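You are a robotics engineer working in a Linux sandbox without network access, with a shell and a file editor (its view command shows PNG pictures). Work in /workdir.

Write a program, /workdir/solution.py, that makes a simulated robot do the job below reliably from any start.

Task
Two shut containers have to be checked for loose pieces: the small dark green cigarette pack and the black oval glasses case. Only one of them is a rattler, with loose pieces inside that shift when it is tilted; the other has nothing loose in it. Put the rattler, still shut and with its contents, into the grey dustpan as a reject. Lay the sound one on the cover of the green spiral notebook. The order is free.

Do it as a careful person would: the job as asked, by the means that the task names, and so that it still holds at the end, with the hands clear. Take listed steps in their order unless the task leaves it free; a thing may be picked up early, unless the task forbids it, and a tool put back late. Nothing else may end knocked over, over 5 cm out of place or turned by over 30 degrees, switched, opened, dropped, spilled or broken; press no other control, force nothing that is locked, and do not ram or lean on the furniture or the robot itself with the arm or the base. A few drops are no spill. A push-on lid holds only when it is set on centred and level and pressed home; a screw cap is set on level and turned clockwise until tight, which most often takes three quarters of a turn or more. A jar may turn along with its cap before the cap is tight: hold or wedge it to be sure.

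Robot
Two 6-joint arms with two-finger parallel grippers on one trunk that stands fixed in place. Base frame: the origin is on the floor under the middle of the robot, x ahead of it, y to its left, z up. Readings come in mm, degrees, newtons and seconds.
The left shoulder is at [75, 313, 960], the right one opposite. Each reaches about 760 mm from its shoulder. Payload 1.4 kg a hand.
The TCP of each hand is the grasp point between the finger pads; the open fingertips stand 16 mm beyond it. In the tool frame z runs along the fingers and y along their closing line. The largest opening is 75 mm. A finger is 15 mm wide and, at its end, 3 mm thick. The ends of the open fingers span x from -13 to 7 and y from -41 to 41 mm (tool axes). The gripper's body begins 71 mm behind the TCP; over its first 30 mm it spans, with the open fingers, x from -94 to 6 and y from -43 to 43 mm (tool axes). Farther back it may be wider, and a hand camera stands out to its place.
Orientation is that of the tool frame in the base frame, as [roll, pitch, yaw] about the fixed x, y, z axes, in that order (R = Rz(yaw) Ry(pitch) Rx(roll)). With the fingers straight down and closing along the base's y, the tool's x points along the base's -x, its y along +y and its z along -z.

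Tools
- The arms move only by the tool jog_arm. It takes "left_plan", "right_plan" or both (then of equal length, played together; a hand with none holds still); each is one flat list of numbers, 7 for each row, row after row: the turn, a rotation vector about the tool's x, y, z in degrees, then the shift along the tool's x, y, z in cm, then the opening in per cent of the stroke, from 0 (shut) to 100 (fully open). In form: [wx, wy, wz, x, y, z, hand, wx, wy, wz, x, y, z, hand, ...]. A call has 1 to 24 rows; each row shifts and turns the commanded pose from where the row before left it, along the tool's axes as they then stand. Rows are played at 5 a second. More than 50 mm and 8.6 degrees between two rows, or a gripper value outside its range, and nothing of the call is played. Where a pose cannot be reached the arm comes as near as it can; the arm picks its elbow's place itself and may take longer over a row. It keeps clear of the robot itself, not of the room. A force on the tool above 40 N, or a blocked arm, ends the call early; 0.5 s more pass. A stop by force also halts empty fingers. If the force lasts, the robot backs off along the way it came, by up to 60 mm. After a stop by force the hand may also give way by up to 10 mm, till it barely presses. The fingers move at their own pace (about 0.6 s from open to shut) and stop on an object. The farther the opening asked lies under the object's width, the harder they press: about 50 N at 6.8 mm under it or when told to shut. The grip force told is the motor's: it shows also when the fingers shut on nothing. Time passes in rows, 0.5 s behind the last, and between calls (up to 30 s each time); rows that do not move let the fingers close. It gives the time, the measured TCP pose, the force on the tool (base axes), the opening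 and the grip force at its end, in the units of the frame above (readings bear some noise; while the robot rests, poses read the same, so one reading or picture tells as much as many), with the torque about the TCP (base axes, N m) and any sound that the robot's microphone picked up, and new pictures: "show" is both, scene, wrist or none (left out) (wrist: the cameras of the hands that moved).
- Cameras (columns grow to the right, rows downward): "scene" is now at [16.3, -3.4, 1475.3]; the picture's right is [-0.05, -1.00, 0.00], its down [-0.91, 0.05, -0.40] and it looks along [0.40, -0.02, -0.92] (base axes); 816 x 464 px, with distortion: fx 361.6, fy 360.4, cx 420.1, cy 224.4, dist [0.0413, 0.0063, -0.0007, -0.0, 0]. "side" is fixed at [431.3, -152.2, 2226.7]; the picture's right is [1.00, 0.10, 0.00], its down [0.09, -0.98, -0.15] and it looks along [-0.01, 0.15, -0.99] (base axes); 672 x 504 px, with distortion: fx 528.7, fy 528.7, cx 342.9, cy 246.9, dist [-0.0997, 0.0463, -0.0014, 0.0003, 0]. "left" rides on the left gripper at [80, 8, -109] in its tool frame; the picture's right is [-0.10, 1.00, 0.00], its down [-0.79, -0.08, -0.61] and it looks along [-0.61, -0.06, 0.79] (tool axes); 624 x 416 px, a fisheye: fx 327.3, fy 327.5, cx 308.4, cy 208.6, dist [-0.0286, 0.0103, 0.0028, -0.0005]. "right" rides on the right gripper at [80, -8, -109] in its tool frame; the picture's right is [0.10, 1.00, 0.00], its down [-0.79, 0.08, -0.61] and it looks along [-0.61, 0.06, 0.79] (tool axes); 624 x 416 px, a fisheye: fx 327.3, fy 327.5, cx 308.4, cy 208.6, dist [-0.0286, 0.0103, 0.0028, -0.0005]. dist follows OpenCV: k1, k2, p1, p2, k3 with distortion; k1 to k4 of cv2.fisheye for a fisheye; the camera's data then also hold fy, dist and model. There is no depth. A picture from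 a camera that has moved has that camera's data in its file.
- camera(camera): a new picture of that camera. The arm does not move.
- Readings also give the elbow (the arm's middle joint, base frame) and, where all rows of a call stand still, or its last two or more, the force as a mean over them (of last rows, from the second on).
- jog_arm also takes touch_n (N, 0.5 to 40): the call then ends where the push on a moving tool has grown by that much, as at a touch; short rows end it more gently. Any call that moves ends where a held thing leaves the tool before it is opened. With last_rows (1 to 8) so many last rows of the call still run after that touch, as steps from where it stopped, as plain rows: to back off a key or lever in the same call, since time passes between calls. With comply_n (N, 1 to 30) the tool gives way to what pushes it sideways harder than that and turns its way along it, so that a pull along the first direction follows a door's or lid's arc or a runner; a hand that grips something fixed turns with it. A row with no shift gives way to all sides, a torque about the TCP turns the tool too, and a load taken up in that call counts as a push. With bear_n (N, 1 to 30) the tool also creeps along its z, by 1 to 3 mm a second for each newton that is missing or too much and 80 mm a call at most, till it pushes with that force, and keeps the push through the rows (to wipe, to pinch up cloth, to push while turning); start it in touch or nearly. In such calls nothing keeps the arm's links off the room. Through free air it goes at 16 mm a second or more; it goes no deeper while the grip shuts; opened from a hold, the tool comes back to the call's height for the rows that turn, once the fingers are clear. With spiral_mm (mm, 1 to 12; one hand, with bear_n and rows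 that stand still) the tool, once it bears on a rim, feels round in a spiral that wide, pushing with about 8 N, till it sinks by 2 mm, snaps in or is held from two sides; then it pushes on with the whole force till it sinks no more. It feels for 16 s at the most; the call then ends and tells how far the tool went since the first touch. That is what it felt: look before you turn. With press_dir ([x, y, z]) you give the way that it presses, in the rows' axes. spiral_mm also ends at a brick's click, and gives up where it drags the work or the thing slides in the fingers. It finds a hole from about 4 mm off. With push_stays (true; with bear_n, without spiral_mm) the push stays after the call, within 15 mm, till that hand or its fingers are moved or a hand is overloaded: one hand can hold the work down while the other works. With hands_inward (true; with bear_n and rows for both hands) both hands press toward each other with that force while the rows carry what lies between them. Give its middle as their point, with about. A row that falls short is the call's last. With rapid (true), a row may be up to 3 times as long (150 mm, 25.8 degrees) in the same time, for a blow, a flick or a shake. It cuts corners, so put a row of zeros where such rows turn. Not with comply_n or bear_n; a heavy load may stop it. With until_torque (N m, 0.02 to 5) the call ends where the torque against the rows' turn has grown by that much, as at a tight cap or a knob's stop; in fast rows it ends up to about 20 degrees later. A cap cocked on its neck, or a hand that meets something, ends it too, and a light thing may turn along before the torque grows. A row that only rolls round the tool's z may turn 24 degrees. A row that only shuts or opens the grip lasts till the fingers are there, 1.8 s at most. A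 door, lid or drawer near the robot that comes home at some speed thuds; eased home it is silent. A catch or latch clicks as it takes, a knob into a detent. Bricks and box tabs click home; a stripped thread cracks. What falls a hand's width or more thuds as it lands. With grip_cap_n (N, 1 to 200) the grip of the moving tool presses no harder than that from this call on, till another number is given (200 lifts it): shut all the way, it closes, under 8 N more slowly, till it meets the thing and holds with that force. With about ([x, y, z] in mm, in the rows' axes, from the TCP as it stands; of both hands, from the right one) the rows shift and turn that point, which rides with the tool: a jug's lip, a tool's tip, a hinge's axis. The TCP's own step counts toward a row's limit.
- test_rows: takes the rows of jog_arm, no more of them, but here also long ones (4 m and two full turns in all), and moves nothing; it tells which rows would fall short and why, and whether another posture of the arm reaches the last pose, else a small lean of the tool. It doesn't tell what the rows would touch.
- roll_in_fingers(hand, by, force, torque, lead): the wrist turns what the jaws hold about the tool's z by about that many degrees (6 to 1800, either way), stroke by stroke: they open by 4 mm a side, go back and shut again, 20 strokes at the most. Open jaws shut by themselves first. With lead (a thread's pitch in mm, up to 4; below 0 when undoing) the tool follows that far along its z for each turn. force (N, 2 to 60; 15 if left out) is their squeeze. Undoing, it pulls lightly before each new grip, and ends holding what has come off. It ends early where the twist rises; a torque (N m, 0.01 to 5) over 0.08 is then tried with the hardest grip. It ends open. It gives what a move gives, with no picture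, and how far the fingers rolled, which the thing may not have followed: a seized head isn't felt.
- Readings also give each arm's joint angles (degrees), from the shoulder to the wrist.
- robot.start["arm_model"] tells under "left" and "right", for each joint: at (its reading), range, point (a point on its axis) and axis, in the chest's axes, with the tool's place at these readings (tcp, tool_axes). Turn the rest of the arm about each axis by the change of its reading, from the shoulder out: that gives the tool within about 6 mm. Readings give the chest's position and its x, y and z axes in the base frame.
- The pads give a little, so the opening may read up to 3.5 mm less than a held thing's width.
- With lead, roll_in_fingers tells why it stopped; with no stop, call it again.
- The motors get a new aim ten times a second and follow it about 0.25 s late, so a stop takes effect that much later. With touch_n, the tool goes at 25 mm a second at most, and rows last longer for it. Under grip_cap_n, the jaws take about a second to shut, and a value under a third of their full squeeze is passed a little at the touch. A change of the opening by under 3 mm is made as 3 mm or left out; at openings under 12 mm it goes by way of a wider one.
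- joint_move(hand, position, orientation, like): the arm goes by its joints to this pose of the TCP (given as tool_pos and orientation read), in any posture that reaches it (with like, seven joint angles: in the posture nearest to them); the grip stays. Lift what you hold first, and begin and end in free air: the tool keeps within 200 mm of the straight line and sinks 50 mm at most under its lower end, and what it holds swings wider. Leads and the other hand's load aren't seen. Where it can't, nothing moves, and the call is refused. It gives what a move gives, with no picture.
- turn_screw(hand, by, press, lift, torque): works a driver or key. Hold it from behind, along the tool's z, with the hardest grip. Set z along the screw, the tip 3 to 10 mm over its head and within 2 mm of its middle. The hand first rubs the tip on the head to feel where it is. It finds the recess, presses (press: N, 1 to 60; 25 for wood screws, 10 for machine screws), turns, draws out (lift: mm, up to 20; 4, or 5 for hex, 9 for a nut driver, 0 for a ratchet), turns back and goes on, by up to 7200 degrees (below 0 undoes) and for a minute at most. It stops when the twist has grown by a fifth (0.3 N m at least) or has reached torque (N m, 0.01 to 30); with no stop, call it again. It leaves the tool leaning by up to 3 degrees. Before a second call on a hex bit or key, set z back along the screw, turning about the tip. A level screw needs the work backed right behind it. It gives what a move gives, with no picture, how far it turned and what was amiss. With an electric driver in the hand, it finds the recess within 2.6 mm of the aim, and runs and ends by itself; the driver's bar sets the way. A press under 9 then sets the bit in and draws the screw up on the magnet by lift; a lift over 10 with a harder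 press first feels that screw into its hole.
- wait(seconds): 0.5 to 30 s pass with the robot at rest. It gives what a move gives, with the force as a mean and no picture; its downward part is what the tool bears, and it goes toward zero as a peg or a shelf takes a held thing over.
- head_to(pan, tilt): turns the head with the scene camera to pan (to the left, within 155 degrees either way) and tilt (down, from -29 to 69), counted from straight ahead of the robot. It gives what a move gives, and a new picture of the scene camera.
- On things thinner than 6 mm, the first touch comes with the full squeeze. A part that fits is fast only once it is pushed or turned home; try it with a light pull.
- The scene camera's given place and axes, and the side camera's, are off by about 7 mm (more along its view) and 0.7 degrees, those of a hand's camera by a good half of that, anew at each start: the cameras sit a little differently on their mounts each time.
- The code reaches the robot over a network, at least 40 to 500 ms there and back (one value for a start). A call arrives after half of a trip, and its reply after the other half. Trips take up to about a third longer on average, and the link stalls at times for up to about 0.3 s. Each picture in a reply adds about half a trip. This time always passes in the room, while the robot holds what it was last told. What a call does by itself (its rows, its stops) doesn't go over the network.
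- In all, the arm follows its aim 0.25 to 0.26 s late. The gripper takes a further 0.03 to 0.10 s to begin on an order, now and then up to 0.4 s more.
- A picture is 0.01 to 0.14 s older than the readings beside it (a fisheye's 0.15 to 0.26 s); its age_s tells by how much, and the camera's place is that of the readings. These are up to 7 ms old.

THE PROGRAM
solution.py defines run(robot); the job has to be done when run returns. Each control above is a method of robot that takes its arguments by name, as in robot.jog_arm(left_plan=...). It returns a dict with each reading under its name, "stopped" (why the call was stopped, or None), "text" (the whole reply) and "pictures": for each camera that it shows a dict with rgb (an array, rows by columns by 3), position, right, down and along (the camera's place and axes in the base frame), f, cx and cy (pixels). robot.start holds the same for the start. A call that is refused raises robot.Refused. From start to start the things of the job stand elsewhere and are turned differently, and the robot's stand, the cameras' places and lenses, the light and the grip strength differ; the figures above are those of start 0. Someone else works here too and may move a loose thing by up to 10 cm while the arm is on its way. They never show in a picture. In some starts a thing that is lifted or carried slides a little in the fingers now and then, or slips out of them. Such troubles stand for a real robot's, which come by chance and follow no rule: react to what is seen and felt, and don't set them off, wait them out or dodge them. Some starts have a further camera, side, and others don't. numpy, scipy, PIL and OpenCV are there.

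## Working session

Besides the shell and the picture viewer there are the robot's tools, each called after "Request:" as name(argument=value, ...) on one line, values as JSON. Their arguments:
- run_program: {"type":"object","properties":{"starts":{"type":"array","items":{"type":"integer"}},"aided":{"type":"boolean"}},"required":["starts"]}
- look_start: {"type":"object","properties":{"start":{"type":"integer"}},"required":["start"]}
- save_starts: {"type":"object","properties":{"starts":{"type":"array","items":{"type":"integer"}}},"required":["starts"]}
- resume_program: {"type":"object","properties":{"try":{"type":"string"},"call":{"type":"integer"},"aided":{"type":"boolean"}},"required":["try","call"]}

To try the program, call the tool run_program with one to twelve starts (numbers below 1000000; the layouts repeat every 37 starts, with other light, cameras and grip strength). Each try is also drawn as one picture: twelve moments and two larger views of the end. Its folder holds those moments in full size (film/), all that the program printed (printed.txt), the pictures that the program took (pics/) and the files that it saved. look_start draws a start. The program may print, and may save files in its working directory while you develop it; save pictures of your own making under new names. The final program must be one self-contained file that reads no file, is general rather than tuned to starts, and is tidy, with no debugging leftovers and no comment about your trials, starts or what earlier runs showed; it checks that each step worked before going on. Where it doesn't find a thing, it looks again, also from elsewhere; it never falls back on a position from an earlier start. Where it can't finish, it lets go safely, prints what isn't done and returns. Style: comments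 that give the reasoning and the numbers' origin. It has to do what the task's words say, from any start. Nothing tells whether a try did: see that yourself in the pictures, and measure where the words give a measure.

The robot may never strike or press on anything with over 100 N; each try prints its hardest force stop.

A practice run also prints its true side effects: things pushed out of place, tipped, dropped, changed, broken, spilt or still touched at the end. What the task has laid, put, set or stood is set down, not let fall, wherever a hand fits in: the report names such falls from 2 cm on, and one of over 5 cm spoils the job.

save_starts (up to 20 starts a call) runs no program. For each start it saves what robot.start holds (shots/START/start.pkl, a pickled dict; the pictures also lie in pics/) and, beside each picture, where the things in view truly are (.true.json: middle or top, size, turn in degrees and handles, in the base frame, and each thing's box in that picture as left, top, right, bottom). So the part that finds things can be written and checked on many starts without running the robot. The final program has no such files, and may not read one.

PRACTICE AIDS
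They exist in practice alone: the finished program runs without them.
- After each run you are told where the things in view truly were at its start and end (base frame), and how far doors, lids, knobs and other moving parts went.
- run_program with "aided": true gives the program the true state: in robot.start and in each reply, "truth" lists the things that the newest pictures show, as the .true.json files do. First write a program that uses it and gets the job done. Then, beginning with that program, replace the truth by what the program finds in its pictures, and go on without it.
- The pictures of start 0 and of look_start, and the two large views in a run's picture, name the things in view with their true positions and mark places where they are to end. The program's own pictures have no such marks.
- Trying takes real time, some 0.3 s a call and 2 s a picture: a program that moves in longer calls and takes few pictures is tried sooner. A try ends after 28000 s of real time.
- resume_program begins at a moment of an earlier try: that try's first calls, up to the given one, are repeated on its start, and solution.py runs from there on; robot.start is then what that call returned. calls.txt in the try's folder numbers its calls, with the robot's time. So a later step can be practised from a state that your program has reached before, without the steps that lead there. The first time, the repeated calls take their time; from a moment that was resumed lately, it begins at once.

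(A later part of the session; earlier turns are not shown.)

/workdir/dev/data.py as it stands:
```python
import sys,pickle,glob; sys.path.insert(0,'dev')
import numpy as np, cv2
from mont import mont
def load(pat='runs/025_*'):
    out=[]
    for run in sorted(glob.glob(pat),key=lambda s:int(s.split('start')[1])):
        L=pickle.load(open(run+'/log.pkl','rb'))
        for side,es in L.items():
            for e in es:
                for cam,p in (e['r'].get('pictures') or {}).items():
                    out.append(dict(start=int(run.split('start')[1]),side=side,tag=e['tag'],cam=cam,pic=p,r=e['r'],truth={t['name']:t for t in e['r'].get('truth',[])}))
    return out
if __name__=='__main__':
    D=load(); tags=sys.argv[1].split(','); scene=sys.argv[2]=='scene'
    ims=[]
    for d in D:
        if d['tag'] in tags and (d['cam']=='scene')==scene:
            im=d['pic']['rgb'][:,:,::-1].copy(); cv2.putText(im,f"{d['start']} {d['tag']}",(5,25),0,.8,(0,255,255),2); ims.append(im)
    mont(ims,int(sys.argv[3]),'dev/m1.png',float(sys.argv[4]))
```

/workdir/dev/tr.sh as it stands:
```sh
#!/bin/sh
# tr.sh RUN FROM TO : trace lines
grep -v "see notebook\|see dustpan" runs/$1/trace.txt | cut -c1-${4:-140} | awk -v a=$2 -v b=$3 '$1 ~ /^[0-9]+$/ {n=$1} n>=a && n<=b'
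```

```bash
cd /workdir; cat src/g_job.py; cat dev/tail.py; cat dev/build.sh dev/held.py dev/lp.py dev/ov.py
```

```text
# --------------------------------------------------------------------------------------- job

class Job:
    """Each round starts from a fresh look at the desk and does the next thing that is missing."""

    def __init__(self, robot):
        self.robot = robot
        self.arms = Arm(robot, 'left'), Arm(robot, 'right')
        self.things = {}        # as the head last saw them
        self.ground = []        # places where things have lain
        self.spots = []         # of bare desk between those
        self.signs = {}         # of loose pieces, for each container that has been tilted
        self.laid = set()       # the containers that were set down at their goals, and did not fall there
        self.misses = 0         # rounds in a row that ended in trouble
        self.chance = np.random.default_rng(0)

    def goal_of(self, kind):
        """Exactly one container rattles. Pieces that fit in the pack may be too light to hear or feel,
        so it is the rattler unless the case shows signs, and the stronger ones."""
        rattler = CASE if self.signs.get(CASE, 0) > max(self.signs.get(PACK, 0), 1) else PACK
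        return DUSTPAN if kind is rattler else NOTEBOOK

    def views(self):
        """Pictures of the desk from ever other sides, each with its shift against the head's places."""
        for pan, tilt in ((5, 55), (30, 48), (-25, 52)):
            yield View(self.robot.head_to(pan=pan, tilt=tilt)['pictures']['scene']), np.zeros(3)
        for arm in self.arms:       # leaning by 38 degrees, a hand has its camera look straight down
            arm.swing(pose([520, 200 * arm.outward, DESK + 280], facing(0, rad(38))), show=True)
            view = arm.view()
            arm.park()
            yield view, arm.offset

    def survey(self):
        """Find all four things, with both arms out of the way."""
        for arm in self.arms:
            arm.park()
        best, overview = {}, None
        for count, (view, offset) in enumerate(self.views()):
            overview = overview or view
            for kind in (PACK, CASE, NOTEBOOK, DUSTPAN):
                if kind not in best or rank(best[kind][0]) < 0.7:
                    # The circle takes in all that the two arms reach on the desk.
                    sighting = find_from_afar(view, kind, np.array([400.0, 40.0, DESK]) + offset, 600)
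                    if kind not in best or rank(sighting) > rank(best[kind][0]):
                        best[kind] = sighting, view.place, offset
            # A thing in the clear ranks above 0.8, against a dark ground about 0.6, and clutter below 0.5.
            if all(rank(sighting) >= (0.7 if count < 2 else 0.55) for sighting, _, _ in best.values()):
                break
        for kind, (sighting, _, _) in best.items():
            if rank(sighting) < 0.5:
                raise Trouble(f'the {kind.name} was not found')
        self.things = {kind: replace(sighting.thing, place=sighting.thing.place - offset)
                       for kind, (sighting, _, offset) in best.items()}
        for kind in (PACK, CASE):       # what lies on a goal is higher than the desk, and so nearer to the eye
            thing, eye = self.things[kind], best[kind][1]
            for goal in (NOTEBOOK, DUSTPAN):
                raised = thing.place + (eye - thing.place) * goal.bed[3] / (eye[2] - DESK)
                if margin([raised], self.things[goal]) > 0:
                    self.things[kind] = replace(thing, place=raised)
        self.ground += [thing.place for thing in self.things.values()]
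        self.spots = free_spots(overview, self.ground, self.things.values())

    def goals_have_moved(self, arm):
        """Look past the working arm at the notebook and the dustpan, and note any new place."""
        view = View(self.robot.camera(camera='scene')['pictures']['scene'])
        arm.hide_in(view)
        changed = False
        for kind in (NOTEBOOK, DUSTPAN):
            old = self.things[kind]
            there = refine(view, old)
            if there.seen > 0.3 and there.quality > 0.75 and not moved(there.thing, old, 12, 6):
                continue
            new = find_from_afar(view, kind, old.place, 130)
            if new.seen > 0.3 and new.quality > max(0.7, there.quality) and moved(new.thing, old, 12, 6):
                self.things[kind], changed = new.thing, True
        if changed:
            self.spots = [(place, min(radius, gap(place[None], self.things.values()))) for place, radius in self.spots]
        return changed

    def missing(self):
        """The containers that are not yet checked and at their goals. The head's places of two things
        in one picture agree within about 10 mm, so that much may seem to stick out."""
        return [kind for kind in (CASE, PACK) if kind not in self.signs or kind not in self.laid
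                or margin(footprint(self.things[kind]), self.things[self.goal_of(kind)]) < -12]

    def seen_by(self, arm, kind):
        """A thing, and the list of the others, in an arm's own readings."""
        things = {key: replace(thing, place=thing.place + arm.offset) for key, thing in self.things.items()}
        return things.pop(kind), list(things.values())

    def berths(self, arm, kind):
        """Where this arm may take a container: to its goal, or to the desk for the other arm."""
        thing, others = self.seen_by(arm, kind)
        direct = berths_on(self.seen_by(arm, self.goal_of(kind))[0], thing.kind)
        spots = [(place + arm.offset, radius) for place, radius in self.spots]
        relays = relay_berths(arm, self.arms[arm is self.arms[0]], thing.kind, spots, direct, others)
        return sorted(direct + [(cost + 2, berth) for cost, berth in relays], key=lambda entry: entry[0])

    def plan(self, kind):
        """The arm, grip and berth for a container's next move. After trouble, chance brings in other grips."""
        plans = []
        for arm in self.arms:
            thing, others = self.seen_by(arm, kind)
            holds = holds_on(arm, thing, others)
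            berths = self.berths(arm, kind) if holds else []
            for cost, grip in holds:
                onward, berth = best_berth(arm, grip, berths, others)
                if berth:
                    plans.append((cost + onward + self.chance.uniform(0, 2 * max(self.misses - 1, 0)), arm, grip, berth))
        if not plans:
            raise Trouble(f'no arm can take the {kind.name} to the {self.goal_of(kind).name}')
        return min(plans, key=lambda plan: plan[0])[1:]

    def bring(self, kind):
        """Pick a container up, check it if that is still to do, and set it down at or nearer to its goal."""
        arm, grip, berth = self.plan(kind)
        before = arm.offset
        self.laid.discard(kind)
        pick_up(arm, self.seen_by(arm, kind)[0], grip)
        if kind not in self.signs:
            # Near the berth is well inside the desk's edges, should it fall.
            signs = signs_of_loose_pieces(arm, 0.3 * arm.source.place + 0.7 * (berth.place + arm.offset - before))
            if signs is not None:
                self.signs[kind] = signs
                print(f'Tilted the {kind.name}:', 'it rattles.' if signs > 1 else 'nothing was heard or felt.')
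        for _ in range(4):
            _, berth = best_berth(arm, arm.grip, self.berths(arm, kind), self.seen_by(arm, kind)[1])
            if berth is None:
                raise Trouble(f'the {kind.name} is not held so that it could be set down at its goal')
            arm.swing(shifted(berth.frame @ arm.grip, CARRY * UP), show=True)
            has_sunk(arm)
            if self.goals_have_moved(arm):
                continue
            arm.move(shifted(berth.frame @ arm.grip, 22 * UP))
            if not self.goals_have_moved(arm):
                break
            arm.rise(CARRY - 10)
        else:
            raise Trouble(f'the goal of the {kind.name} does not stay in one place')
        if lower(arm, berth) > 22:      # the arm's own error in height is 12 mm at most
            raise Trouble(f'something is under the {kind.name}')
        let_go(arm)
        self.laid.add(kind)

    def advance(self):
        """Do the next step. The pack is drawn in first, while the case cannot yet be knocked off the notebook."""
        missing = self.missing()
        if PACK in missing:
            arm = min(self.arms, key=lambda arm: apart(arm.root, self.things[PACK].place))
            pack, others = self.seen_by(arm, PACK)
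            if apart(pack.place, arm.root) > 540 and not any(cost < 3.5 for cost, _ in holds_on(arm, pack, others)):
                return pull_in(arm, pack, others)
        return self.bring(missing[0])

    def recover(self):
        """Leave both hands empty and above everything. A load goes back to where it came from."""
        for arm in self.arms:
            for attempt in range(4):
                try:
                    if arm.load:
                        if attempt < 2:
                            arm.rise(max(DESK + CARRY + 30 - arm.tool[2, 3], 0))
                            arm.swing(shifted(arm.source.frame @ arm.grip, CARRY * UP))
                        else:       # the way back is barred, so it goes down where it is
                            frame = arm.tool @ np.linalg.inv(arm.grip)
                            arm.source = Thing(arm.load, np.array([*frame[:2, 3], DESK]), bearing(frame[:3, 0]))
                        lower(arm, arm.source)
                        let_go(arm)
                    if arm.tool[2, 3] < DESK + CARRY + 20:
                        if arm.opening == 0 and arm.read('width') > 3:      # something is between the fingers
                            arm.opening = min(arm.read('width') + 10, 75)
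                            arm.play([arm.aim] * 2)
                        arm.rise(DESK + CARRY + 45 - arm.tool[2, 3])
                    break
                except Trouble as trouble:
                    print(f'While clearing the {arm.side} hand: {trouble}.')

    def work(self):
        """A job without trouble takes 3 to 8 rounds; give up after 30, or after 8 bad ones in a row."""
        for rounds_left in range(30, -1, -1):
            try:
                self.survey()
                if not self.missing():
                    print('Done:', ' and '.join(f'the {kind.name} lies {"in" if self.goal_of(kind) is DUSTPAN else "on"} '
                                                f'the {self.goal_of(kind).name}' for kind in (CASE, PACK)) + '.')
                    return
                if not rounds_left:
                    break
                self.advance()
                self.misses = 0
            except Trouble as trouble:
                print(f'Looking again: {trouble}.')
                self.recover()
                self.misses += 1
                if self.misses == 8:
                    break
        for kind in self.missing() if self.things else (CASE, PACK):
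            print(f'Not done: the {kind.name} is not', 'set down at its goal.' if kind in self.signs else 'checked and sorted.')


def run(robot):
    Job(robot).work()


# ---- development logging (not part of the final program)
import pickle as _pickle, time as _time
_LOG = []
def _say(*a):
    with open('trace.txt', 'a') as f: print(*a, file=f)
def _n(v, d=0): return '[' + ' '.join('%.*f' % (d, x) for x in np.ravel(v)) + ']'
def _th(t): return '%s %s %.0f' % (t.kind.name.split()[-1], _n(t.place), np.degrees(wrap(t.yaw)))
_PH = ['']; _CUR = ['']
class _Robot:
    def __init__(s, r): s.r = r; s.start = r.start; s.Refused = r.Refused; s.n = 0; _LOG.append(dict(call='start', r=r.start, ph='', n=0))
    def __getattr__(s, name):
        def call(**k):
            s.n += 1; r = getattr(s.r, name)(**k); _LOG.append(dict(call=name, k=k, r=r, ph=_PH[-1], n=s.n)); _Robot.last = s.n; return r
        return call
def _truth():
    for e in _LOG[::-1]:
        if e['r'].get('pictures'): return {t['name']: t for t in e['r'].get('truth') or []}
def _wrap(name, after=None, owner=None):
    f = getattr(owner, name) if owner else globals()[name]
    def g(*a, **k):
        for x in a:
            if isinstance(x, Thing) and not after: _CUR[0] = x.kind.name
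        if not after: _PH.append(name); _say('==', name, *[_th(x) for x in a if isinstance(x, Thing)])
        try: out = f(*a, **k)
        except Trouble as t:
            if not after: _say('!!', name, t)
            raise
        finally:
            if not after: _PH.pop()
        if after: after(out, *a, **k)
        elif isinstance(out, float): _say('  ->', round(out, 2))
        return out
    setattr(owner, name, g) if owner else globals().__setitem__(name, g)
def _sight(s, view, *a, **k):
    t = _truth().get(s.thing.kind.name); _LOG[-1].setdefault('sight', []).append((s.thing.kind.name, s.thing.place, s.thing.yaw, s.tilt, s.seen, s.quality))
    _say('   see', _th(s.thing), 'q%.2f s%.2f' % (s.quality, s.seen), _n(Rotation.from_matrix(s.tilt).as_rotvec(degrees=True)[:2], 1), 'TRUE %s %s t%s' % (_n(t['centre']), t['yaw'], t['tilt']) if t else '')
_play = Arm.play
def _logged(a, path, *x, **k):
    try: _play(a, path, *x, **k)
    finally:
        r = a.readings; _LOG[-1].update(side=a.side, aim=a.aim, load=a.load and a.load.name, grip=a.grip, mount=a.mount, offset=a.offset)
        _say('%d %s t%.1f n%d at%s err%s e%.0f F%s w%.1f g%.0f' % (_Robot.last, a.side[0], r['time_s'], len(path), _n(a.tool[:3, 3]), _n(a.tool[:3, 3] - a.aim[:3, 3]), a.read('joint angles')[3], _n(a.read('contact_force')), a.read('width'), a.read('grasp_force')), (lambda t: 'T%s t%s' % (_n(t['centre']), t['tilt']) if t else '')(_tr(_CUR[0])), r.get('heard') or '', (r['stopped'] or '')[:150])
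Arm.play = _logged
for _f in ('find_from_afar', 'find_from_hand'): _wrap(_f, _sight)
for _f in ('pull_in', 'pick_up', 'signs_of_loose_pieces', 'lower'): _wrap(_f)
for _f in ('survey', 'recover'): _wrap(_f, None, Job)
def _tr(name):
    for e in _LOG[::-1]:
        for t in e['r'].get('truth') or []:
            if t['name'] == name: return t
def _sunk(out, arm):
    t = _tr(arm.load.name)
    _say('   held', _n(arm.grip[:3, 3], 1), out, 'TRUE dz %.0f t%s' % (arm.tool[2, 3] - t['centre'][2] + arm.load.size[2] / 2, t['tilt']) if t else '')
_wrap('has_sunk', _sunk)
_wrap('goals_have_moved', lambda out, j, a: _say('   goals moved', out), Job)
_wrap('plan', lambda out, j, k: _say('   plan', out[0].side, 'lean %.0f shift %.0f' % (np.degrees(np.arccos(-out[1][2, 2])), np.hypot(*out[1][:2, 3])), _th(out[2])), Job)
_run = run
def run(robot):
    try: _run(_Robot(robot))
    finally: _pickle.dump(_LOG, open('log.pkl', 'wb'))
#!/bin/sh
cd /workdir
python - "$@" <<'P'
import glob,sys
s='\n\n'.join(open(f).read().strip('\n')+'\n' for f in sorted(glob.glob('src/*.py')))
for f in sys.argv[1:]: s+=open(f).read()
open('solution.py','w').write(s)
P
python -c "import solution"
import sys,pickle,numpy as np
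from scipy.spatial.transform import Rotation as R
np.set_printoptions(precision=1,suppress=True,linewidth=200)
L=pickle.load(open(f'runs/{sys.argv[1]}/log.pkl','rb')); a,b=map(int,sys.argv[2:4]); name=sys.argv[4]
for e in L:
    r=e['r']
    if a<=e['n']<=b and 'side' in e:
        s=e['side']; M=R.from_euler('xyz',r[s+'_orientation'],degrees=True).as_matrix()
        t=[x for x in r.get('truth') or [] if name in x['name'] and 'lid' not in x['name']]
        print(e['n'],round(r['time_s'],1),bool(r.get('pictures')),r[s+'_width'],r[s+'_grasp_force'],*([np.array(t[0]['centre']),'in tool',M.T@(np.array(t[0]['centre'])-r[s+'_tool_pos']),t[0]['yaw'],t[0]['tilt']] if t else []))
# montage of logged pictures: lp.py RUN n1 n2 ...
import sys,pickle; sys.path.insert(0,'dev')
from mont import *
L=pickle.load(open(f'runs/{sys.argv[1]}/log.pkl','rb')); ims=[]
for n in map(int,sys.argv[2:]):
    for e in L:
        if e['n']==n:
            for c,p in (e['r'].get('pictures') or {}).items():
                im=np.ascontiguousarray(p['rgb'][:,:,::-1]); im=cv2.LUT(im,np.uint8(255*(np.arange(256)/255)**.7))
                if c=='scene': im=np.ascontiguousarray(im[:416,96:720])
                cv2.putText(im,f'{n} {c}',(5,400),0,.7,(0,255,255),2); ims.append(im)
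mont(ims,3 if len(ims)>4 else 2,'dev/m1.png')
# overlays of logged sightings: ov.py RUN n1 n2 ...
exec(open('dev/vt.py').read())
K={k.name:k for k in KINDS}; ims=[]
for a in sys.argv[1:]:
    if '_' in a: L=pickle.load(open(f'runs/{a}/log.pkl','rb')); continue
    for e in L:
        if e['n']!=int(a): continue
        r=e['r']
        for c,p in r['pictures'].items():
            v=View(p); piv=None; im=cv2.LUT(np.ascontiguousarray(p['rgb'][:,:,::-1]),np.uint8(255*(np.arange(256)/255)**.7))
            if c!='scene': T=tool_of(r,c); v.place=v.place-T[:3,:3]@e['mount']; piv=T[:3,3]; hide_hand(v,T,r[c+'_width'])
            for k,(nm,pl,yaw,tilt,seen,q) in enumerate(e.get('sight',[])):
                draw(im,v,Sighting(Thing(K.get(nm,PACK),pl,yaw),tilt,seen,q),piv); cv2.putText(im,'%s q%.2f s%.2f'%(nm[-5:],q,seen),(100,20+18*k),0,.55,(0,255,255),2)
            im[...,2]=np.where(cv2.morphologyEx(v.usable,cv2.MORPH_GRADIENT,np.ones((2,2)))>0,255,im[...,2])
            if c=='scene': im=np.ascontiguousarray(im[:416,96:720])
            cv2.putText(im,f'{a} {c}',(5,400),0,.7,(0,255,255),2); ims.append(im)
mont(ims,3 if len(ims)>4 else 2,'dev/m1.png')
```

```bash
cd /workdir; dev/tr.sh 032_start1 1 200 | cut -c1-130 | grep -v "see pack" | head -150
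```

```text
1 l t2.1 n7 at[146 567 1003] err[-1 -1 -1] e88 F[-2 -5 -2] w75.0 g0   
2 r t4.5 n9 at[147 -574 1002] err[0 -6 -1] e86 F[2 -5 3] w75.0 g0   
   see case [388 71 743] 19 q1.00 s1.00 [0.0 0.0] TRUE [374 56 763] -161.0 t0
== pick_up case [388 71 743] -161
4 l t10.0 n12 at[288 38 858] err[-0 -3 4] e114 F[0 -0 2] w75.0 g0 T[374 56 763] t0  
   see case [373 36 742] 19 q0.95 s1.00 [-0.3 -0.3] TRUE [374 56 763] -161.0 t0
5 l t11.7 n4 at[306 20 812] err[-2 -0 2] e110 F[-2 3 2] w75.0 g0 T[374 56 763] t0  
   see case [372 42 742] 19 q0.95 s1.00 [-0.2 -0.8] TRUE [374 56 763] -161.0 t0
6 l t13.1 n3 at[325 25 790] err[1 -3 5] e110 F[-2 2 2] w75.0 g0 T[374 56 763] t0  
   see case [371 42 743] -161 q0.96 s1.00 [-0.6 -1.3] TRUE [374 56 763] -161.0 t0
7 l t14.2 n1 at[320 30 785] err[-0 -3 2] e112 F[-1 3 2] w75.0 g0 T[374 56 763] t0  
8 l t15.6 n4 at[331 36 765] err[-1 0 5] e112 F[-3 2 2] w74.9 g0 T[374 56 763] t0  
9 l t17.5 n3 at[332 36 764] err[-1 -1 4] e112 F[-3 1 2] w66.6 g22 T[374 55 763] t1  
10 l t18.9 n4 at[329 41 846] err[-4 5 -9] e105 F[-0 0 -4] w66.2 g24 T[371 61 843] t2  
11 l t21.5 n9 at[553 51 849] err[0 3 -1] e52 F[-8 4 -2] w66.2 g25 T[568 20 840] t5  
12 l t24.7 n10 at[502 47 922] err[-0 -1 -13] e46 F[5 -5 -1] w65.0 g24 T[488 44 885] t62  
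13 l t27.4 n10 at[551 50 852] err[-2 2 2] e51 F[4 -1 -0] w64.4 g21 T[565 14 841] t7  
14 l t29.9 n9 at[602 -4 923] err[-1 -1 2] e64 F[-5 1 1] w64.4 g21 T[606 -33 949] t58  
15 l t32.3 n9 at[550 51 838] err[-2 4 -12] e50 F[-0 0 -2] w64.4 g21 T[566 18 826] t9  
16 l t34.4 n7 at[559 12 807] err[-2 2 -1] e38 F[-13 9 -0] w63.3 g23 T[603 9 796] t7  
== lower case [603 -2 756] 175
17 l t35.2 n1 at[562 10 800] err[-1 2 2] e39 F[3 -2 0] w63.3 g23 T[606 7 790] t6  
18 l t36.1 n1 at[562 9 790] err[-3 4 -0] e38 F[-14 10 0] w63.3 g23 T[607 7 779] t6  
19 l t36.9 n1 at[565 8 783] err[1 2 2] e38 F[6 -4 2] w63.3 g23 T[609 5 776] t3  
20 l t37.8 n1 at[566 7 782] err[2 1 10] e39 F[7 -5 5] w63.3 g24 T[610 4 776] t3  
21 l t38.6 n1 at[570 6 781] err[6 -0 19] e39 F[-4 4 4] w63.3 g23 T[614 2 776] t3  
22 l t39.4 n1 at[569 6 782] err[6 -0 8] e39 F[-1 2 1] w63.3 g23 T[614 2 776] t3  
  -> 4.77
23 l t40.6 n2 at[567 7 782] err[4 1 7] e38 F[-8 6 1] w75.0 g0 T[614 1 776] t1  
24 l t42.5 n6 at[547 19 864] err[0 3 -11] e38 F[11 -7 -0] w75.0 g0 T[614 1 776] t1  
######## c 15 squeeze 25
== survey
25 l t46.3 n16 at[147 569 1002] err[-0 1 -1] e88 F[2 6 3] w75.0 g0 T[614 1 776] t1  
   see case [639 22 743] 173 q0.76 s1.00 [0.0 0.0] TRUE [614 1 776] 165.0 t1
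== pick_up case [613 -13 755] 173
27 l t52.5 n16 at[517 1 869] err[-4 -4 4] e57 F[-3 0 1] w75.0 g0 T[614 1 776] t1  
   see case [613 -11 757] 166 q0.92 s1.00 [0.1 3.0] TRUE [614 1 776] 165.0 t1
28 l t54.1 n4 at[559 12 829] err[-2 -0 5] e53 F[-8 4 -0] w75.0 g0 T[614 1 776] t1  
   see case [615 -8 758] 166 q0.79 s1.00 [0.8 3.5] TRUE [614 1 776] 165.0 t1
29 l t55.5 n3 at[575 8 801] err[-1 -1 4] e49 F[-7 3 0] w75.0 g0 T[614 1 776] t1  
   see case [615 -6 761] 166 q0.91 s1.00 [-0.3 3.1] TRUE [614 1 776] 165.0 t1
30 l t57.0 n3 at[590 4 783] err[1 -3 5] e39 F[-12 7 0] w75.0 g0 T[614 -1 776] t1  
31 l t58.7 n3 at[589 5 783] err[1 -2 5] e38 F[-9 5 -0] w68.2 g22 T[614 -2 776] t0  
32 l t61.1 n4 at[574 13 870] err[0 0 0] e35 F[-14 7 -2] w46.1 g0 T[519 14 776] t15  stopped in row 4 (left hand): the held thing l
!! pick_up left arm: stopped in row 4 (left hand): the held thing left the tool; the commanded pose is now the measured one
TROUBLE left arm: stopped in row 4 (left hand): the held thing left the tool; the commanded pose is now the measured one
== recover
33 l t62.7 n1 at[571 14 859] err[0 0 0] e37 F[-9 7 -2] w6.2 g0 T[519 14 776] t15  stopped in row 1 (left hand): the held thing lef
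== survey
34 l t66.8 n17 at[146 570 1002] err[-1 3 -2] e88 F[-1 -0 -1] w74.9 g0 T[519 14 776] t15  
   see case [542 29 743] 22 q0.90 s1.00 [0.0 0.0] TRUE [519 14 776] -158.0 t15
== pick_up case [518 -4 757] -158
36 l t73.2 n16 at[423 -37 871] err[-5 -3 4] e62 F[-4 4 -1] w74.9 g0 T[519 14 776] t15  
   see case [523 2 753] -158 q0.84 s1.00 [0.5 0.0] TRUE [519 14 776] -158.0 t15
37 l t75.0 n5 at[471 -11 827] err[-3 -0 5] e63 F[-4 3 1] w74.9 g0 T[519 14 776] t15  
   see case [521 3 757] 22 q0.81 s1.00 [0.6 0.7] TRUE [519 14 776] -158.0 t15
38 l t76.4 n3 at[483 -12 804] err[1 -5 7] e64 F[-3 2 1] w74.9 g0 T[519 14 776] t15  
   see case [520 5 756] 21 q0.83 s1.00 [0.5 0.4] TRUE [519 14 776] -158.0 t15
39 l t77.5 n1 at[478 -4 797] err[1 -4 3] e66 F[2 -2 0] w74.9 g0 T[519 14 776] t15  
40 l t78.9 n4 at[488 -1 778] err[-2 -4 6] e65 F[-8 6 0] w74.9 g0 T[522 12 776] t0  
41 l t79.9 n1 at[492 -2 779] err[-1 -5 9] e65 F[-3 2 2] w74.9 g0 T[522 12 776] t0  
42 l t81.3 n3 at[493 -2 778] err[-0 -5 8] e65 F[-4 5 2] w68.0 g22 T[523 11 776] t0  
43 l t82.8 n4 at[487 4 851] err[-6 0 -13] e55 F[1 -0 -3] w68.0 g23 T[516 17 847] t2  
44 l t84.2 n3 at[535 29 852] err[-5 -0 2] e52 F[-8 5 -1] w68.0 g23 T[565 39 848] t0  
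45 l t86.9 n10 at[539 30 912] err[-0 1 -14] e50 F[4 -0 -2] w67.8 g22 T[542 49 878] t56  
46 l t89.5 n10 at[537 30 852] err[-3 0 2] e50 F[-7 4 -1] w67.8 g21 T[567 41 848] t3  
47 l t92.0 n9 at[591 -23 928] err[1 -3 4] e65 F[2 -1 0] w67.8 g20 T[610 -18 946] t59  
48 l t94.4 n9 at[534 30 838] err[-6 0 -12] e51 F[4 -3 -2] w67.8 g21 T[563 38 832] t4  
49 l t95.7 n3 at[558 -9 806] err[-1 3 -4] e39 F[-10 6 -1] w67.8 g21 T[587 -8 799] t4  
== lower case [590 -20 757] 174
50 l t96.6 n1 at[561 -14 805] err[0 1 4] e38 F[-10 6 0] w67.8 g21 T[589 -13 799] t3  
51 l t97.5 n1 at[558 -13 792] err[-2 2 1] e40 F[-4 3 2] w67.8 g21 T[587 -12 787] t3  
52 l t98.3 n1 at[563 -16 784] err[-2 0 2] e37 F[-10 8 -0] w67.8 g21 T[592 -15 778] t3  
53 l t99.1 n1 at[565 -16 782] err[1 -2 9] e37 F[-1 1 2] w67.8 g21 T[593 -16 777] t2  
54 l t99.9 n1 at[568 -18 780] err[4 -4 16] e38 F[0 -0 3] w67.8 g21 T[596 -18 776] t1  
55 l t100.8 n1 at[564 -15 782] err[-0 -1 6] e37 F[-12 8 0] w67.8 g21 T[592 -15 777] t2  
  -> 2.63
56 l t102.1 n2 at[565 -16 781] err[1 -1 5] e37 F[3 -1 1] w75.0 g0 T[592 -15 776] t1  
57 l t103.9 n6 at[546 -3 864] err[-2 1 -12] e38 F[-2 1 -3] w75.0 g0 T[592 -16 776] t1  
######## c 0 squeeze 25
== survey
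58 l t107.9 n17 at[146 570 1004] err[-1 2 0] e87 F[-1 1 -1] w75.0 g0 T[592 -16 776] t1  
   see case [618 -0 743] 173 q0.80 s1.00 [0.0 0.0] TRUE [592 -16 776] 172.0 t1
== pick_up case [598 -27 753] 173
60 l t114.4 n17 at[532 -15 871] err[0 -3 7] e43 F[4 -4 2] w75.0 g0 T[592 -16 776] t1  
   see case [593 -28 758] 172 q0.88 s1.00 [0.0 3.0] TRUE [592 -16 776] 172.0 t1
!! pick_up the glasses case lies farther away than it seemed
TROUBLE the glasses case lies farther away than it seemed
== recover
== survey
61 l t118.7 n17 at[148 568 1000] err[1 1 -4] e88 F[1 -1 -1] w75.0 g0 T[592 -16 776] t1  
   see case [617 -0 743] 172 q0.79 s1.00 [0.0 0.0] TRUE [592 -16 776] 172.0 t1
== pick_up case [592 -29 758] 172
63 l t125.1 n17 at[525 -18 875] err[-1 -5 7] e44 F[-6 4 -1] w75.0 g0 T[592 -16 776] t1  
   see case [592 -28 758] 172 q0.85 s1.00 [0.3 2.6] TRUE [592 -16 776] 172.0 t1
!! pick_up the glasses case lies farther away than it seemed
TROUBLE the glasses case lies farther away than it seemed
== recover
######## c 35 squeeze 25
== survey
64 l t129.3 n17 at[145 570 1001] err[-2 3 -3] e88 F[1 3 2] w75.0 g0 T[592 -16 776] t1  
   see case [616 0 743] 173 q0.79 s1.00 [0.0 0.0] TRUE [592 -16 776] 172.0 t1
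== pick_up case [592 -28 758] 173
66 l t135.6 n16 at[480 -16 873] err[1 -5 5] e66 F[4 -4 1] w75.0 g0 T[592 -16 776] t1  
   see case [593 -29 757] 172 q0.90 s1.00 [0.0 2.8] TRUE [592 -16 776] 172.0 t1
67 l t137.2 n4 at[512 -13 828] err[-3 -3 4] e64 F[-1 0 1] w75.0 g0 T[592 -16 776] t1  
   see case [595 -27 757] 172 q0.93 s1.00 [0.4 3.4] TRUE [592 -16 776] 172.0 t1
68 l t138.7 n3 at[534 -15 802] err[-1 -3 5] e60 F[-7 4 1] w75.0 g0 T[592 -16 776] t1  
   see case [593 -24 760] 172 q0.92 s1.00 [-0.1 2.8] TRUE [592 -16 776] 172.0 t1
69 l t139.7 n1 at[532 -14 802] err[1 -4 3] e60 F[1 -2 -1] w75.0 g0 T[592 -16 776] t1  
70 l t141.1 n4 at[544 -12 782] err[0 -3 6] e56 F[-8 5 1] w75.0 g0 T[592 -16 776] t1  
71 l t142.8 n3 at[544 -13 782] err[1 -3 6] e55 F[-4 3 2] w63.4 g22 T[592 -16 776] t1  
72 l t144.3 n4 at[539 -10 859] err[-5 -0 -12] e42 F[-10 6 -2] w63.3 g22 T[586 -13 850] t1  
73 l t145.5 n2 at[532 17 839] err[-5 -2 -11] e57 F[8 -6 -0] w63.3 g22 T[580 19 831] t1  
74 l t149.1 n12 at[535 69 938] err[-2 -1 -6] e45 F[-6 1 -2] w61.9 g23 T[537 97 888] t54  
75 l t152.2 n12 at[533 19 840] err[-4 -1 -10] e57 F[7 -5 -1] w61.9 g23 T[584 22 830] t2  
76 l t154.7 n9 at[588 -30 930] err[1 0 2] e81 F[0 1 1] w61.9 g24 T[622 -28 962] t60  
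77 l t157.1 n9 at[533 22 843] err[-4 2 -7] e58 F[0 0 -1] w61.0 g24 T[585 20 833] t3  
78 l t158.4 n3 at[536 -19 812] err[-2 3 1] e50 F[-12 8 0] w61.0 g24 T[588 -22 803] t3  
== lower case [587 -31 758] 175
79 l t159.2 n1 at[539 -23 808] err[-2 2 6] e50 F[-4 4 0] w61.0 g24 T[592 -25 799] t3  
80 l t160.0 n1 at[538 -23 798] err[-1 1 5] e52 F[0 0 2] w61.0 g24 T[591 -25 789] t3  
81 l t160.9 n1 at[537 -22 786] err[-2 1 3] e52 F[-10 8 0] w61.0 g24 T[590 -24 778] t3  
82 l t161.8 n1 at[542 -25 783] err[1 -2 9] e52 F[5 -4 1] w61.0 g24 T[594 -27 776] t3  
83 l t162.6 n1 at[545 -27 782] err[4 -3 16] e53 F[2 -2 5] w61.0 g23 T[598 -29 776] t4  
84 l t163.5 n1 at[545 -26 783] err[4 -3 5] e53 F[-7 6 1] w61.0 g24 T[598 -29 776] t4  
  -> 2.11
85 l t164.8 n2 at[545 -26 783] err[4 -3 5] e53 F[-2 1 0] w75.0 g0 T[598 -31 776] t0  
86 l t166.6 n6 at[542 -24 879] err[1 -1 1] e38 F[-5 4 -2] w75.0 g0 T[598 -31 776] t1  
######## c 25 squeeze 45
== survey
87 l t170.6 n17 at[147 567 1002] err[-0 -1 -1] e88 F[2 4 2] w75.0 g0 T[598 -31 776] t1  
   see case [624 -17 743] 167 q0.76 s1.00 [0.0 0.0] TRUE [598 -31 776] 166.0 t1
== pick_up case [600 -46 757] 167
89 l t176.7 n16 at[494 -19 878] err[-7 -2 11] e60 F[-7 5 1] w75.0 g0 T[598 -31 776] t1  
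   see case [598 -45 757] 166 q0.88 s1.00 [0.5 3.0] TRUE [598 -31 776] 166.0 t1
90 l t178.6 n5 at[534 -25 824] err[-4 -3 7] e54 F[-7 5 -0] w75.0 g0 T[598 -31 776] t1  
   see case [599 -40 759] 167 q0.87 s1.00 [0.7 3.1] TRUE [598 -31 776] 166.0 t1
91 l t180.0 n3 at[550 -24 802] err[-2 -3 6] e50 F[-7 4 -1] w75.0 g0 T[598 -31 776] t1  
   see case [599 -39 761] 167 q0.91 s1.00 [0.3 2.8] TRUE [598 -31 776] 166.0 t1
92 l t181.6 n4 at[565 -27 782] err[1 -4 8] e42 F[-12 8 1] w75.0 g0 T[598 -31 776] t0  
93 l t183.1 n3 at[566 -27 782] err[2 -4 8] e41 F[2 -2 2] w66.6 g38 T[598 -33 776] t1  
94 l t185.0 n4 at[546 -13 853] err[-5 1 -16] e41 F[4 -2 -3] w65.2 g40 T[580 -20 842] t4  
95 l t186.2 n2 at[536 -28 839] err[-3 4 -11] e46 F[13 -10 -1] w65.2 g40 T[572 -33 828] t4  
96 l t189.3 n12 at[489 17 922] err[-0 -1 -10] e44 F[12 -2 0] w65.2 g40 T[496 39 882] t56  
97 l t192.4 n12 at[536 -32 849] err[-3 0 -1] e46 F[0 -0 -0] w65.2 g40 T[572 -38 840] t3  
98 l t194.8 n9 at[590 -32 913] err[1 -0 -16] e80 F[4 -5 -4] w64.7 g38 T[619 -32 933] t58  
99 l t197.3 n9 at[535 -32 851] err[-4 0 1] e48 F[-0 0 -1] w64.7 g38 T[571 -41 842] t3  
100 l t198.4 n2 at[550 -25 807] err[-5 -0 -2] e43 F[-8 6 -1] w64.7 g37 T[587 -29 798] t3  
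== lower case [589 -32 757] 175
```

```bash
cd /workdir; for r in runs/031_start*; do echo $r; grep -h "held\|== pick_up" $r/trace.txt | cut -c1-70; done; cat dev/lay.py; cat dev/vt.py
```

```text
runs/031_start16
== pick_up case [293 170 743] 123
   held [2.7 -0.0 25.0] False TRUE dz 20 t6
   held [5.8 0.0 34.5] True TRUE dz 28 t6
   held [6.3 -0.0 34.9] True TRUE dz 29 t8
== pick_up case [568 26 750] 144
== pick_up case [580 34 748] 138
   held [0.5 -0.0 25.8] False TRUE dz 21 t13
   held [-0.2 -0.0 25.4] False TRUE dz 20 t13
   held [0.2 -0.0 26.4] False TRUE dz 22 t10
== pick_up case [501 -192 737] 134
== pick_up case [500 80 750] 54
== pick_up case [507 -188 743] 135
== pick_up case [499 81 750] 54
== pick_up case [499 81 750] 54
== pick_up case [494 82 750] 54
== pick_up case [501 -192 737] 134
== pick_up case [499 80 750] 54
runs/031_start19
== pick_up case [439 343 754] 144
   held [-0.8 -0.0 21.2] False TRUE dz 24 t15
   held [-0.6 -0.0 28.1] False TRUE dz 31 t8
   held [2.3 -0.0 31.5] True TRUE dz 35 t7
== pick_up pack [593 355 746] -129
   held [-3.7 -0.0 25.4] False TRUE dz 32 t4
   held [-4.2 -0.0 27.0] False TRUE dz 32 t7
   held [-9.1 -0.0 24.3] False TRUE dz 37 t7
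runs/031_start34
== pick_up case [402 229 763] 91
== pick_up case [364 271 744] 90
59 l t124.8 n6 at[464 100 854] err[0 0 0] e81 F[-1 0 -0] w47.3 g0 T[45
== pick_up case [471 149 742] 94
   held [-0.3 0.2 20.5] False TRUE dz 28 t15
   held [17.5 -0.0 23.1] False TRUE dz 31 t10
   held [19.2 -0.0 24.0] False TRUE dz 31 t9
   held [21.4 -0.0 28.0] False TRUE dz 37 t11
   held [23.4 -0.0 34.6] True TRUE dz 45 t12
== pick_up pack [572 339 750] 58
   held [-1.4 -0.0 20.2] False TRUE dz 27 t2
   held [-1.6 -0.0 19.9] False TRUE dz 26 t1
   held [-1.4 -0.0 20.5] False TRUE dz 29 t2
== pick_up pack [412 -88 743] -45
   held [0.1 -0.0 20.7] False TRUE dz 21 t1
runs/031_start5
== pick_up case [332 194 743] 165
   held [5.5 -0.0 28.1] False TRUE dz 21 t8
   held [6.1 -0.0 28.0] False TRUE dz 22 t8
   held [6.0 -0.0 28.1] False TRUE dz 21 t9
   held [6.4 0.0 33.5] True TRUE dz 27 t5
   held [6.6 -0.0 34.7] True TRUE dz 27 t8
== pick_up case [522 78 749] 176
== pick_up case [549 109 746] 176
   held [0.9 -0.0 27.2] False TRUE dz 22 t10
   held [2.9 0.0 34.1] True TRUE dz 28 t7
   held [3.3 -0.0 34.6] True TRUE dz 29 t8
exec(open('dev/vt.py').read()); exec(open('src/d_arm.py').read())
def layouts():
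    out={}
    for n in range(37):
        t={}
        for f in glob.glob(f'shots/{n}/pics/*.true.json')+glob.glob(f'shots/{n+37}/pics/*.true.json'):
            for x in json.load(open(f))['things']: t[x['name']]=x
        out[n]={k:true_thing(k,t[k.name]) for k in KINDS if k.name in t}
    return out
LAY=layouts()
import sys,pickle,json,glob,time; sys.path.insert(0,'dev')
exec(''.join(open(f).read() for f in sorted(glob.glob('src/[a-c]_*.py'))))
from data import load; from mont import mont
KINDS=[PACK,CASE,NOTEBOOK,DUSTPAN]
def true_thing(kind,t):
    yaw=rad(t['yaw']+(90 if kind in(PACK,NOTEBOOK) else 0)); p=np.array([*t['centre'][:2],t['foot_top_z'][0]])
    if kind is CASE and abs(p[2]-DESK)<3: p[2]=DESK
    return Thing(kind,p+turn(2,yaw)[:,0]*{PACK:6,DUSTPAN:64.5}.get(kind,0),yaw)
def draw(im,view,s,pivot=None,col=(0,255,255),k=1,off=(0,0)):
    F=s.thing.frame if pivot is None else pose(pivot-s.tilt.T@pivot,s.tilt.T)@s.thing.frame
    a,b,_=edges_of(s.thing.kind,apply(np.linalg.inv(F),view.place),80)
    for u in (view.pixels(apply(F,a))-off+.5)*k: cv2.circle(im,(int(u[0]),int(u[1])),1,col,-1)
def err(a,b):
    dy=wrap(a.yaw-b.yaw) if a.kind.two_ended else wrap(2*(a.yaw-b.yaw))/2
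    return np.r_[a.place-b.place,np.degrees(dy)]
def scenes():
    out=[(f"s{d['start']}",d['pic'],d['truth']) for d in load() if d['tag']=='survey']
    for n in range(37):
        d=pickle.load(open(f'shots/{n}/start.pkl','rb'))['pictures']['scene']
        out.append((str(n),d,{x['name']:x for x in json.load(open(f'shots/{n}/pics/000_scene.true.json'))['things']}))
    return out
def tool_of(r,side): return pose(r[side+'_tool_pos'],Rotation.from_euler('xyz',r[side+'_orientation'],degrees=True).as_matrix())
def wrist_views(tags,D=None):
    D=D or load(); M={}; out=[]
    for d in D:
        if d['cam']!='scene' and d['r'][d['cam']+'_width']>73:
            m,q=fit_mount(View(d['pic']),tool_of(d['r'],d['cam'])); key=d['start'],d['cam']
            M.setdefault(key,[]).append((q,m))
    for d in D:
        if d['cam']!='scene' and d['tag'] in tags:
            v=View(d['pic']); T=tool_of(d['r'],d['cam']); v.place=v.place-T[:3,:3]@max(M[d['start'],d['cam']],key=lambda x:x[0])[1]
            hide_hand(v,T,d['r'][d['cam']+'_width']); out.append((d,v,T))
    return out,M
```

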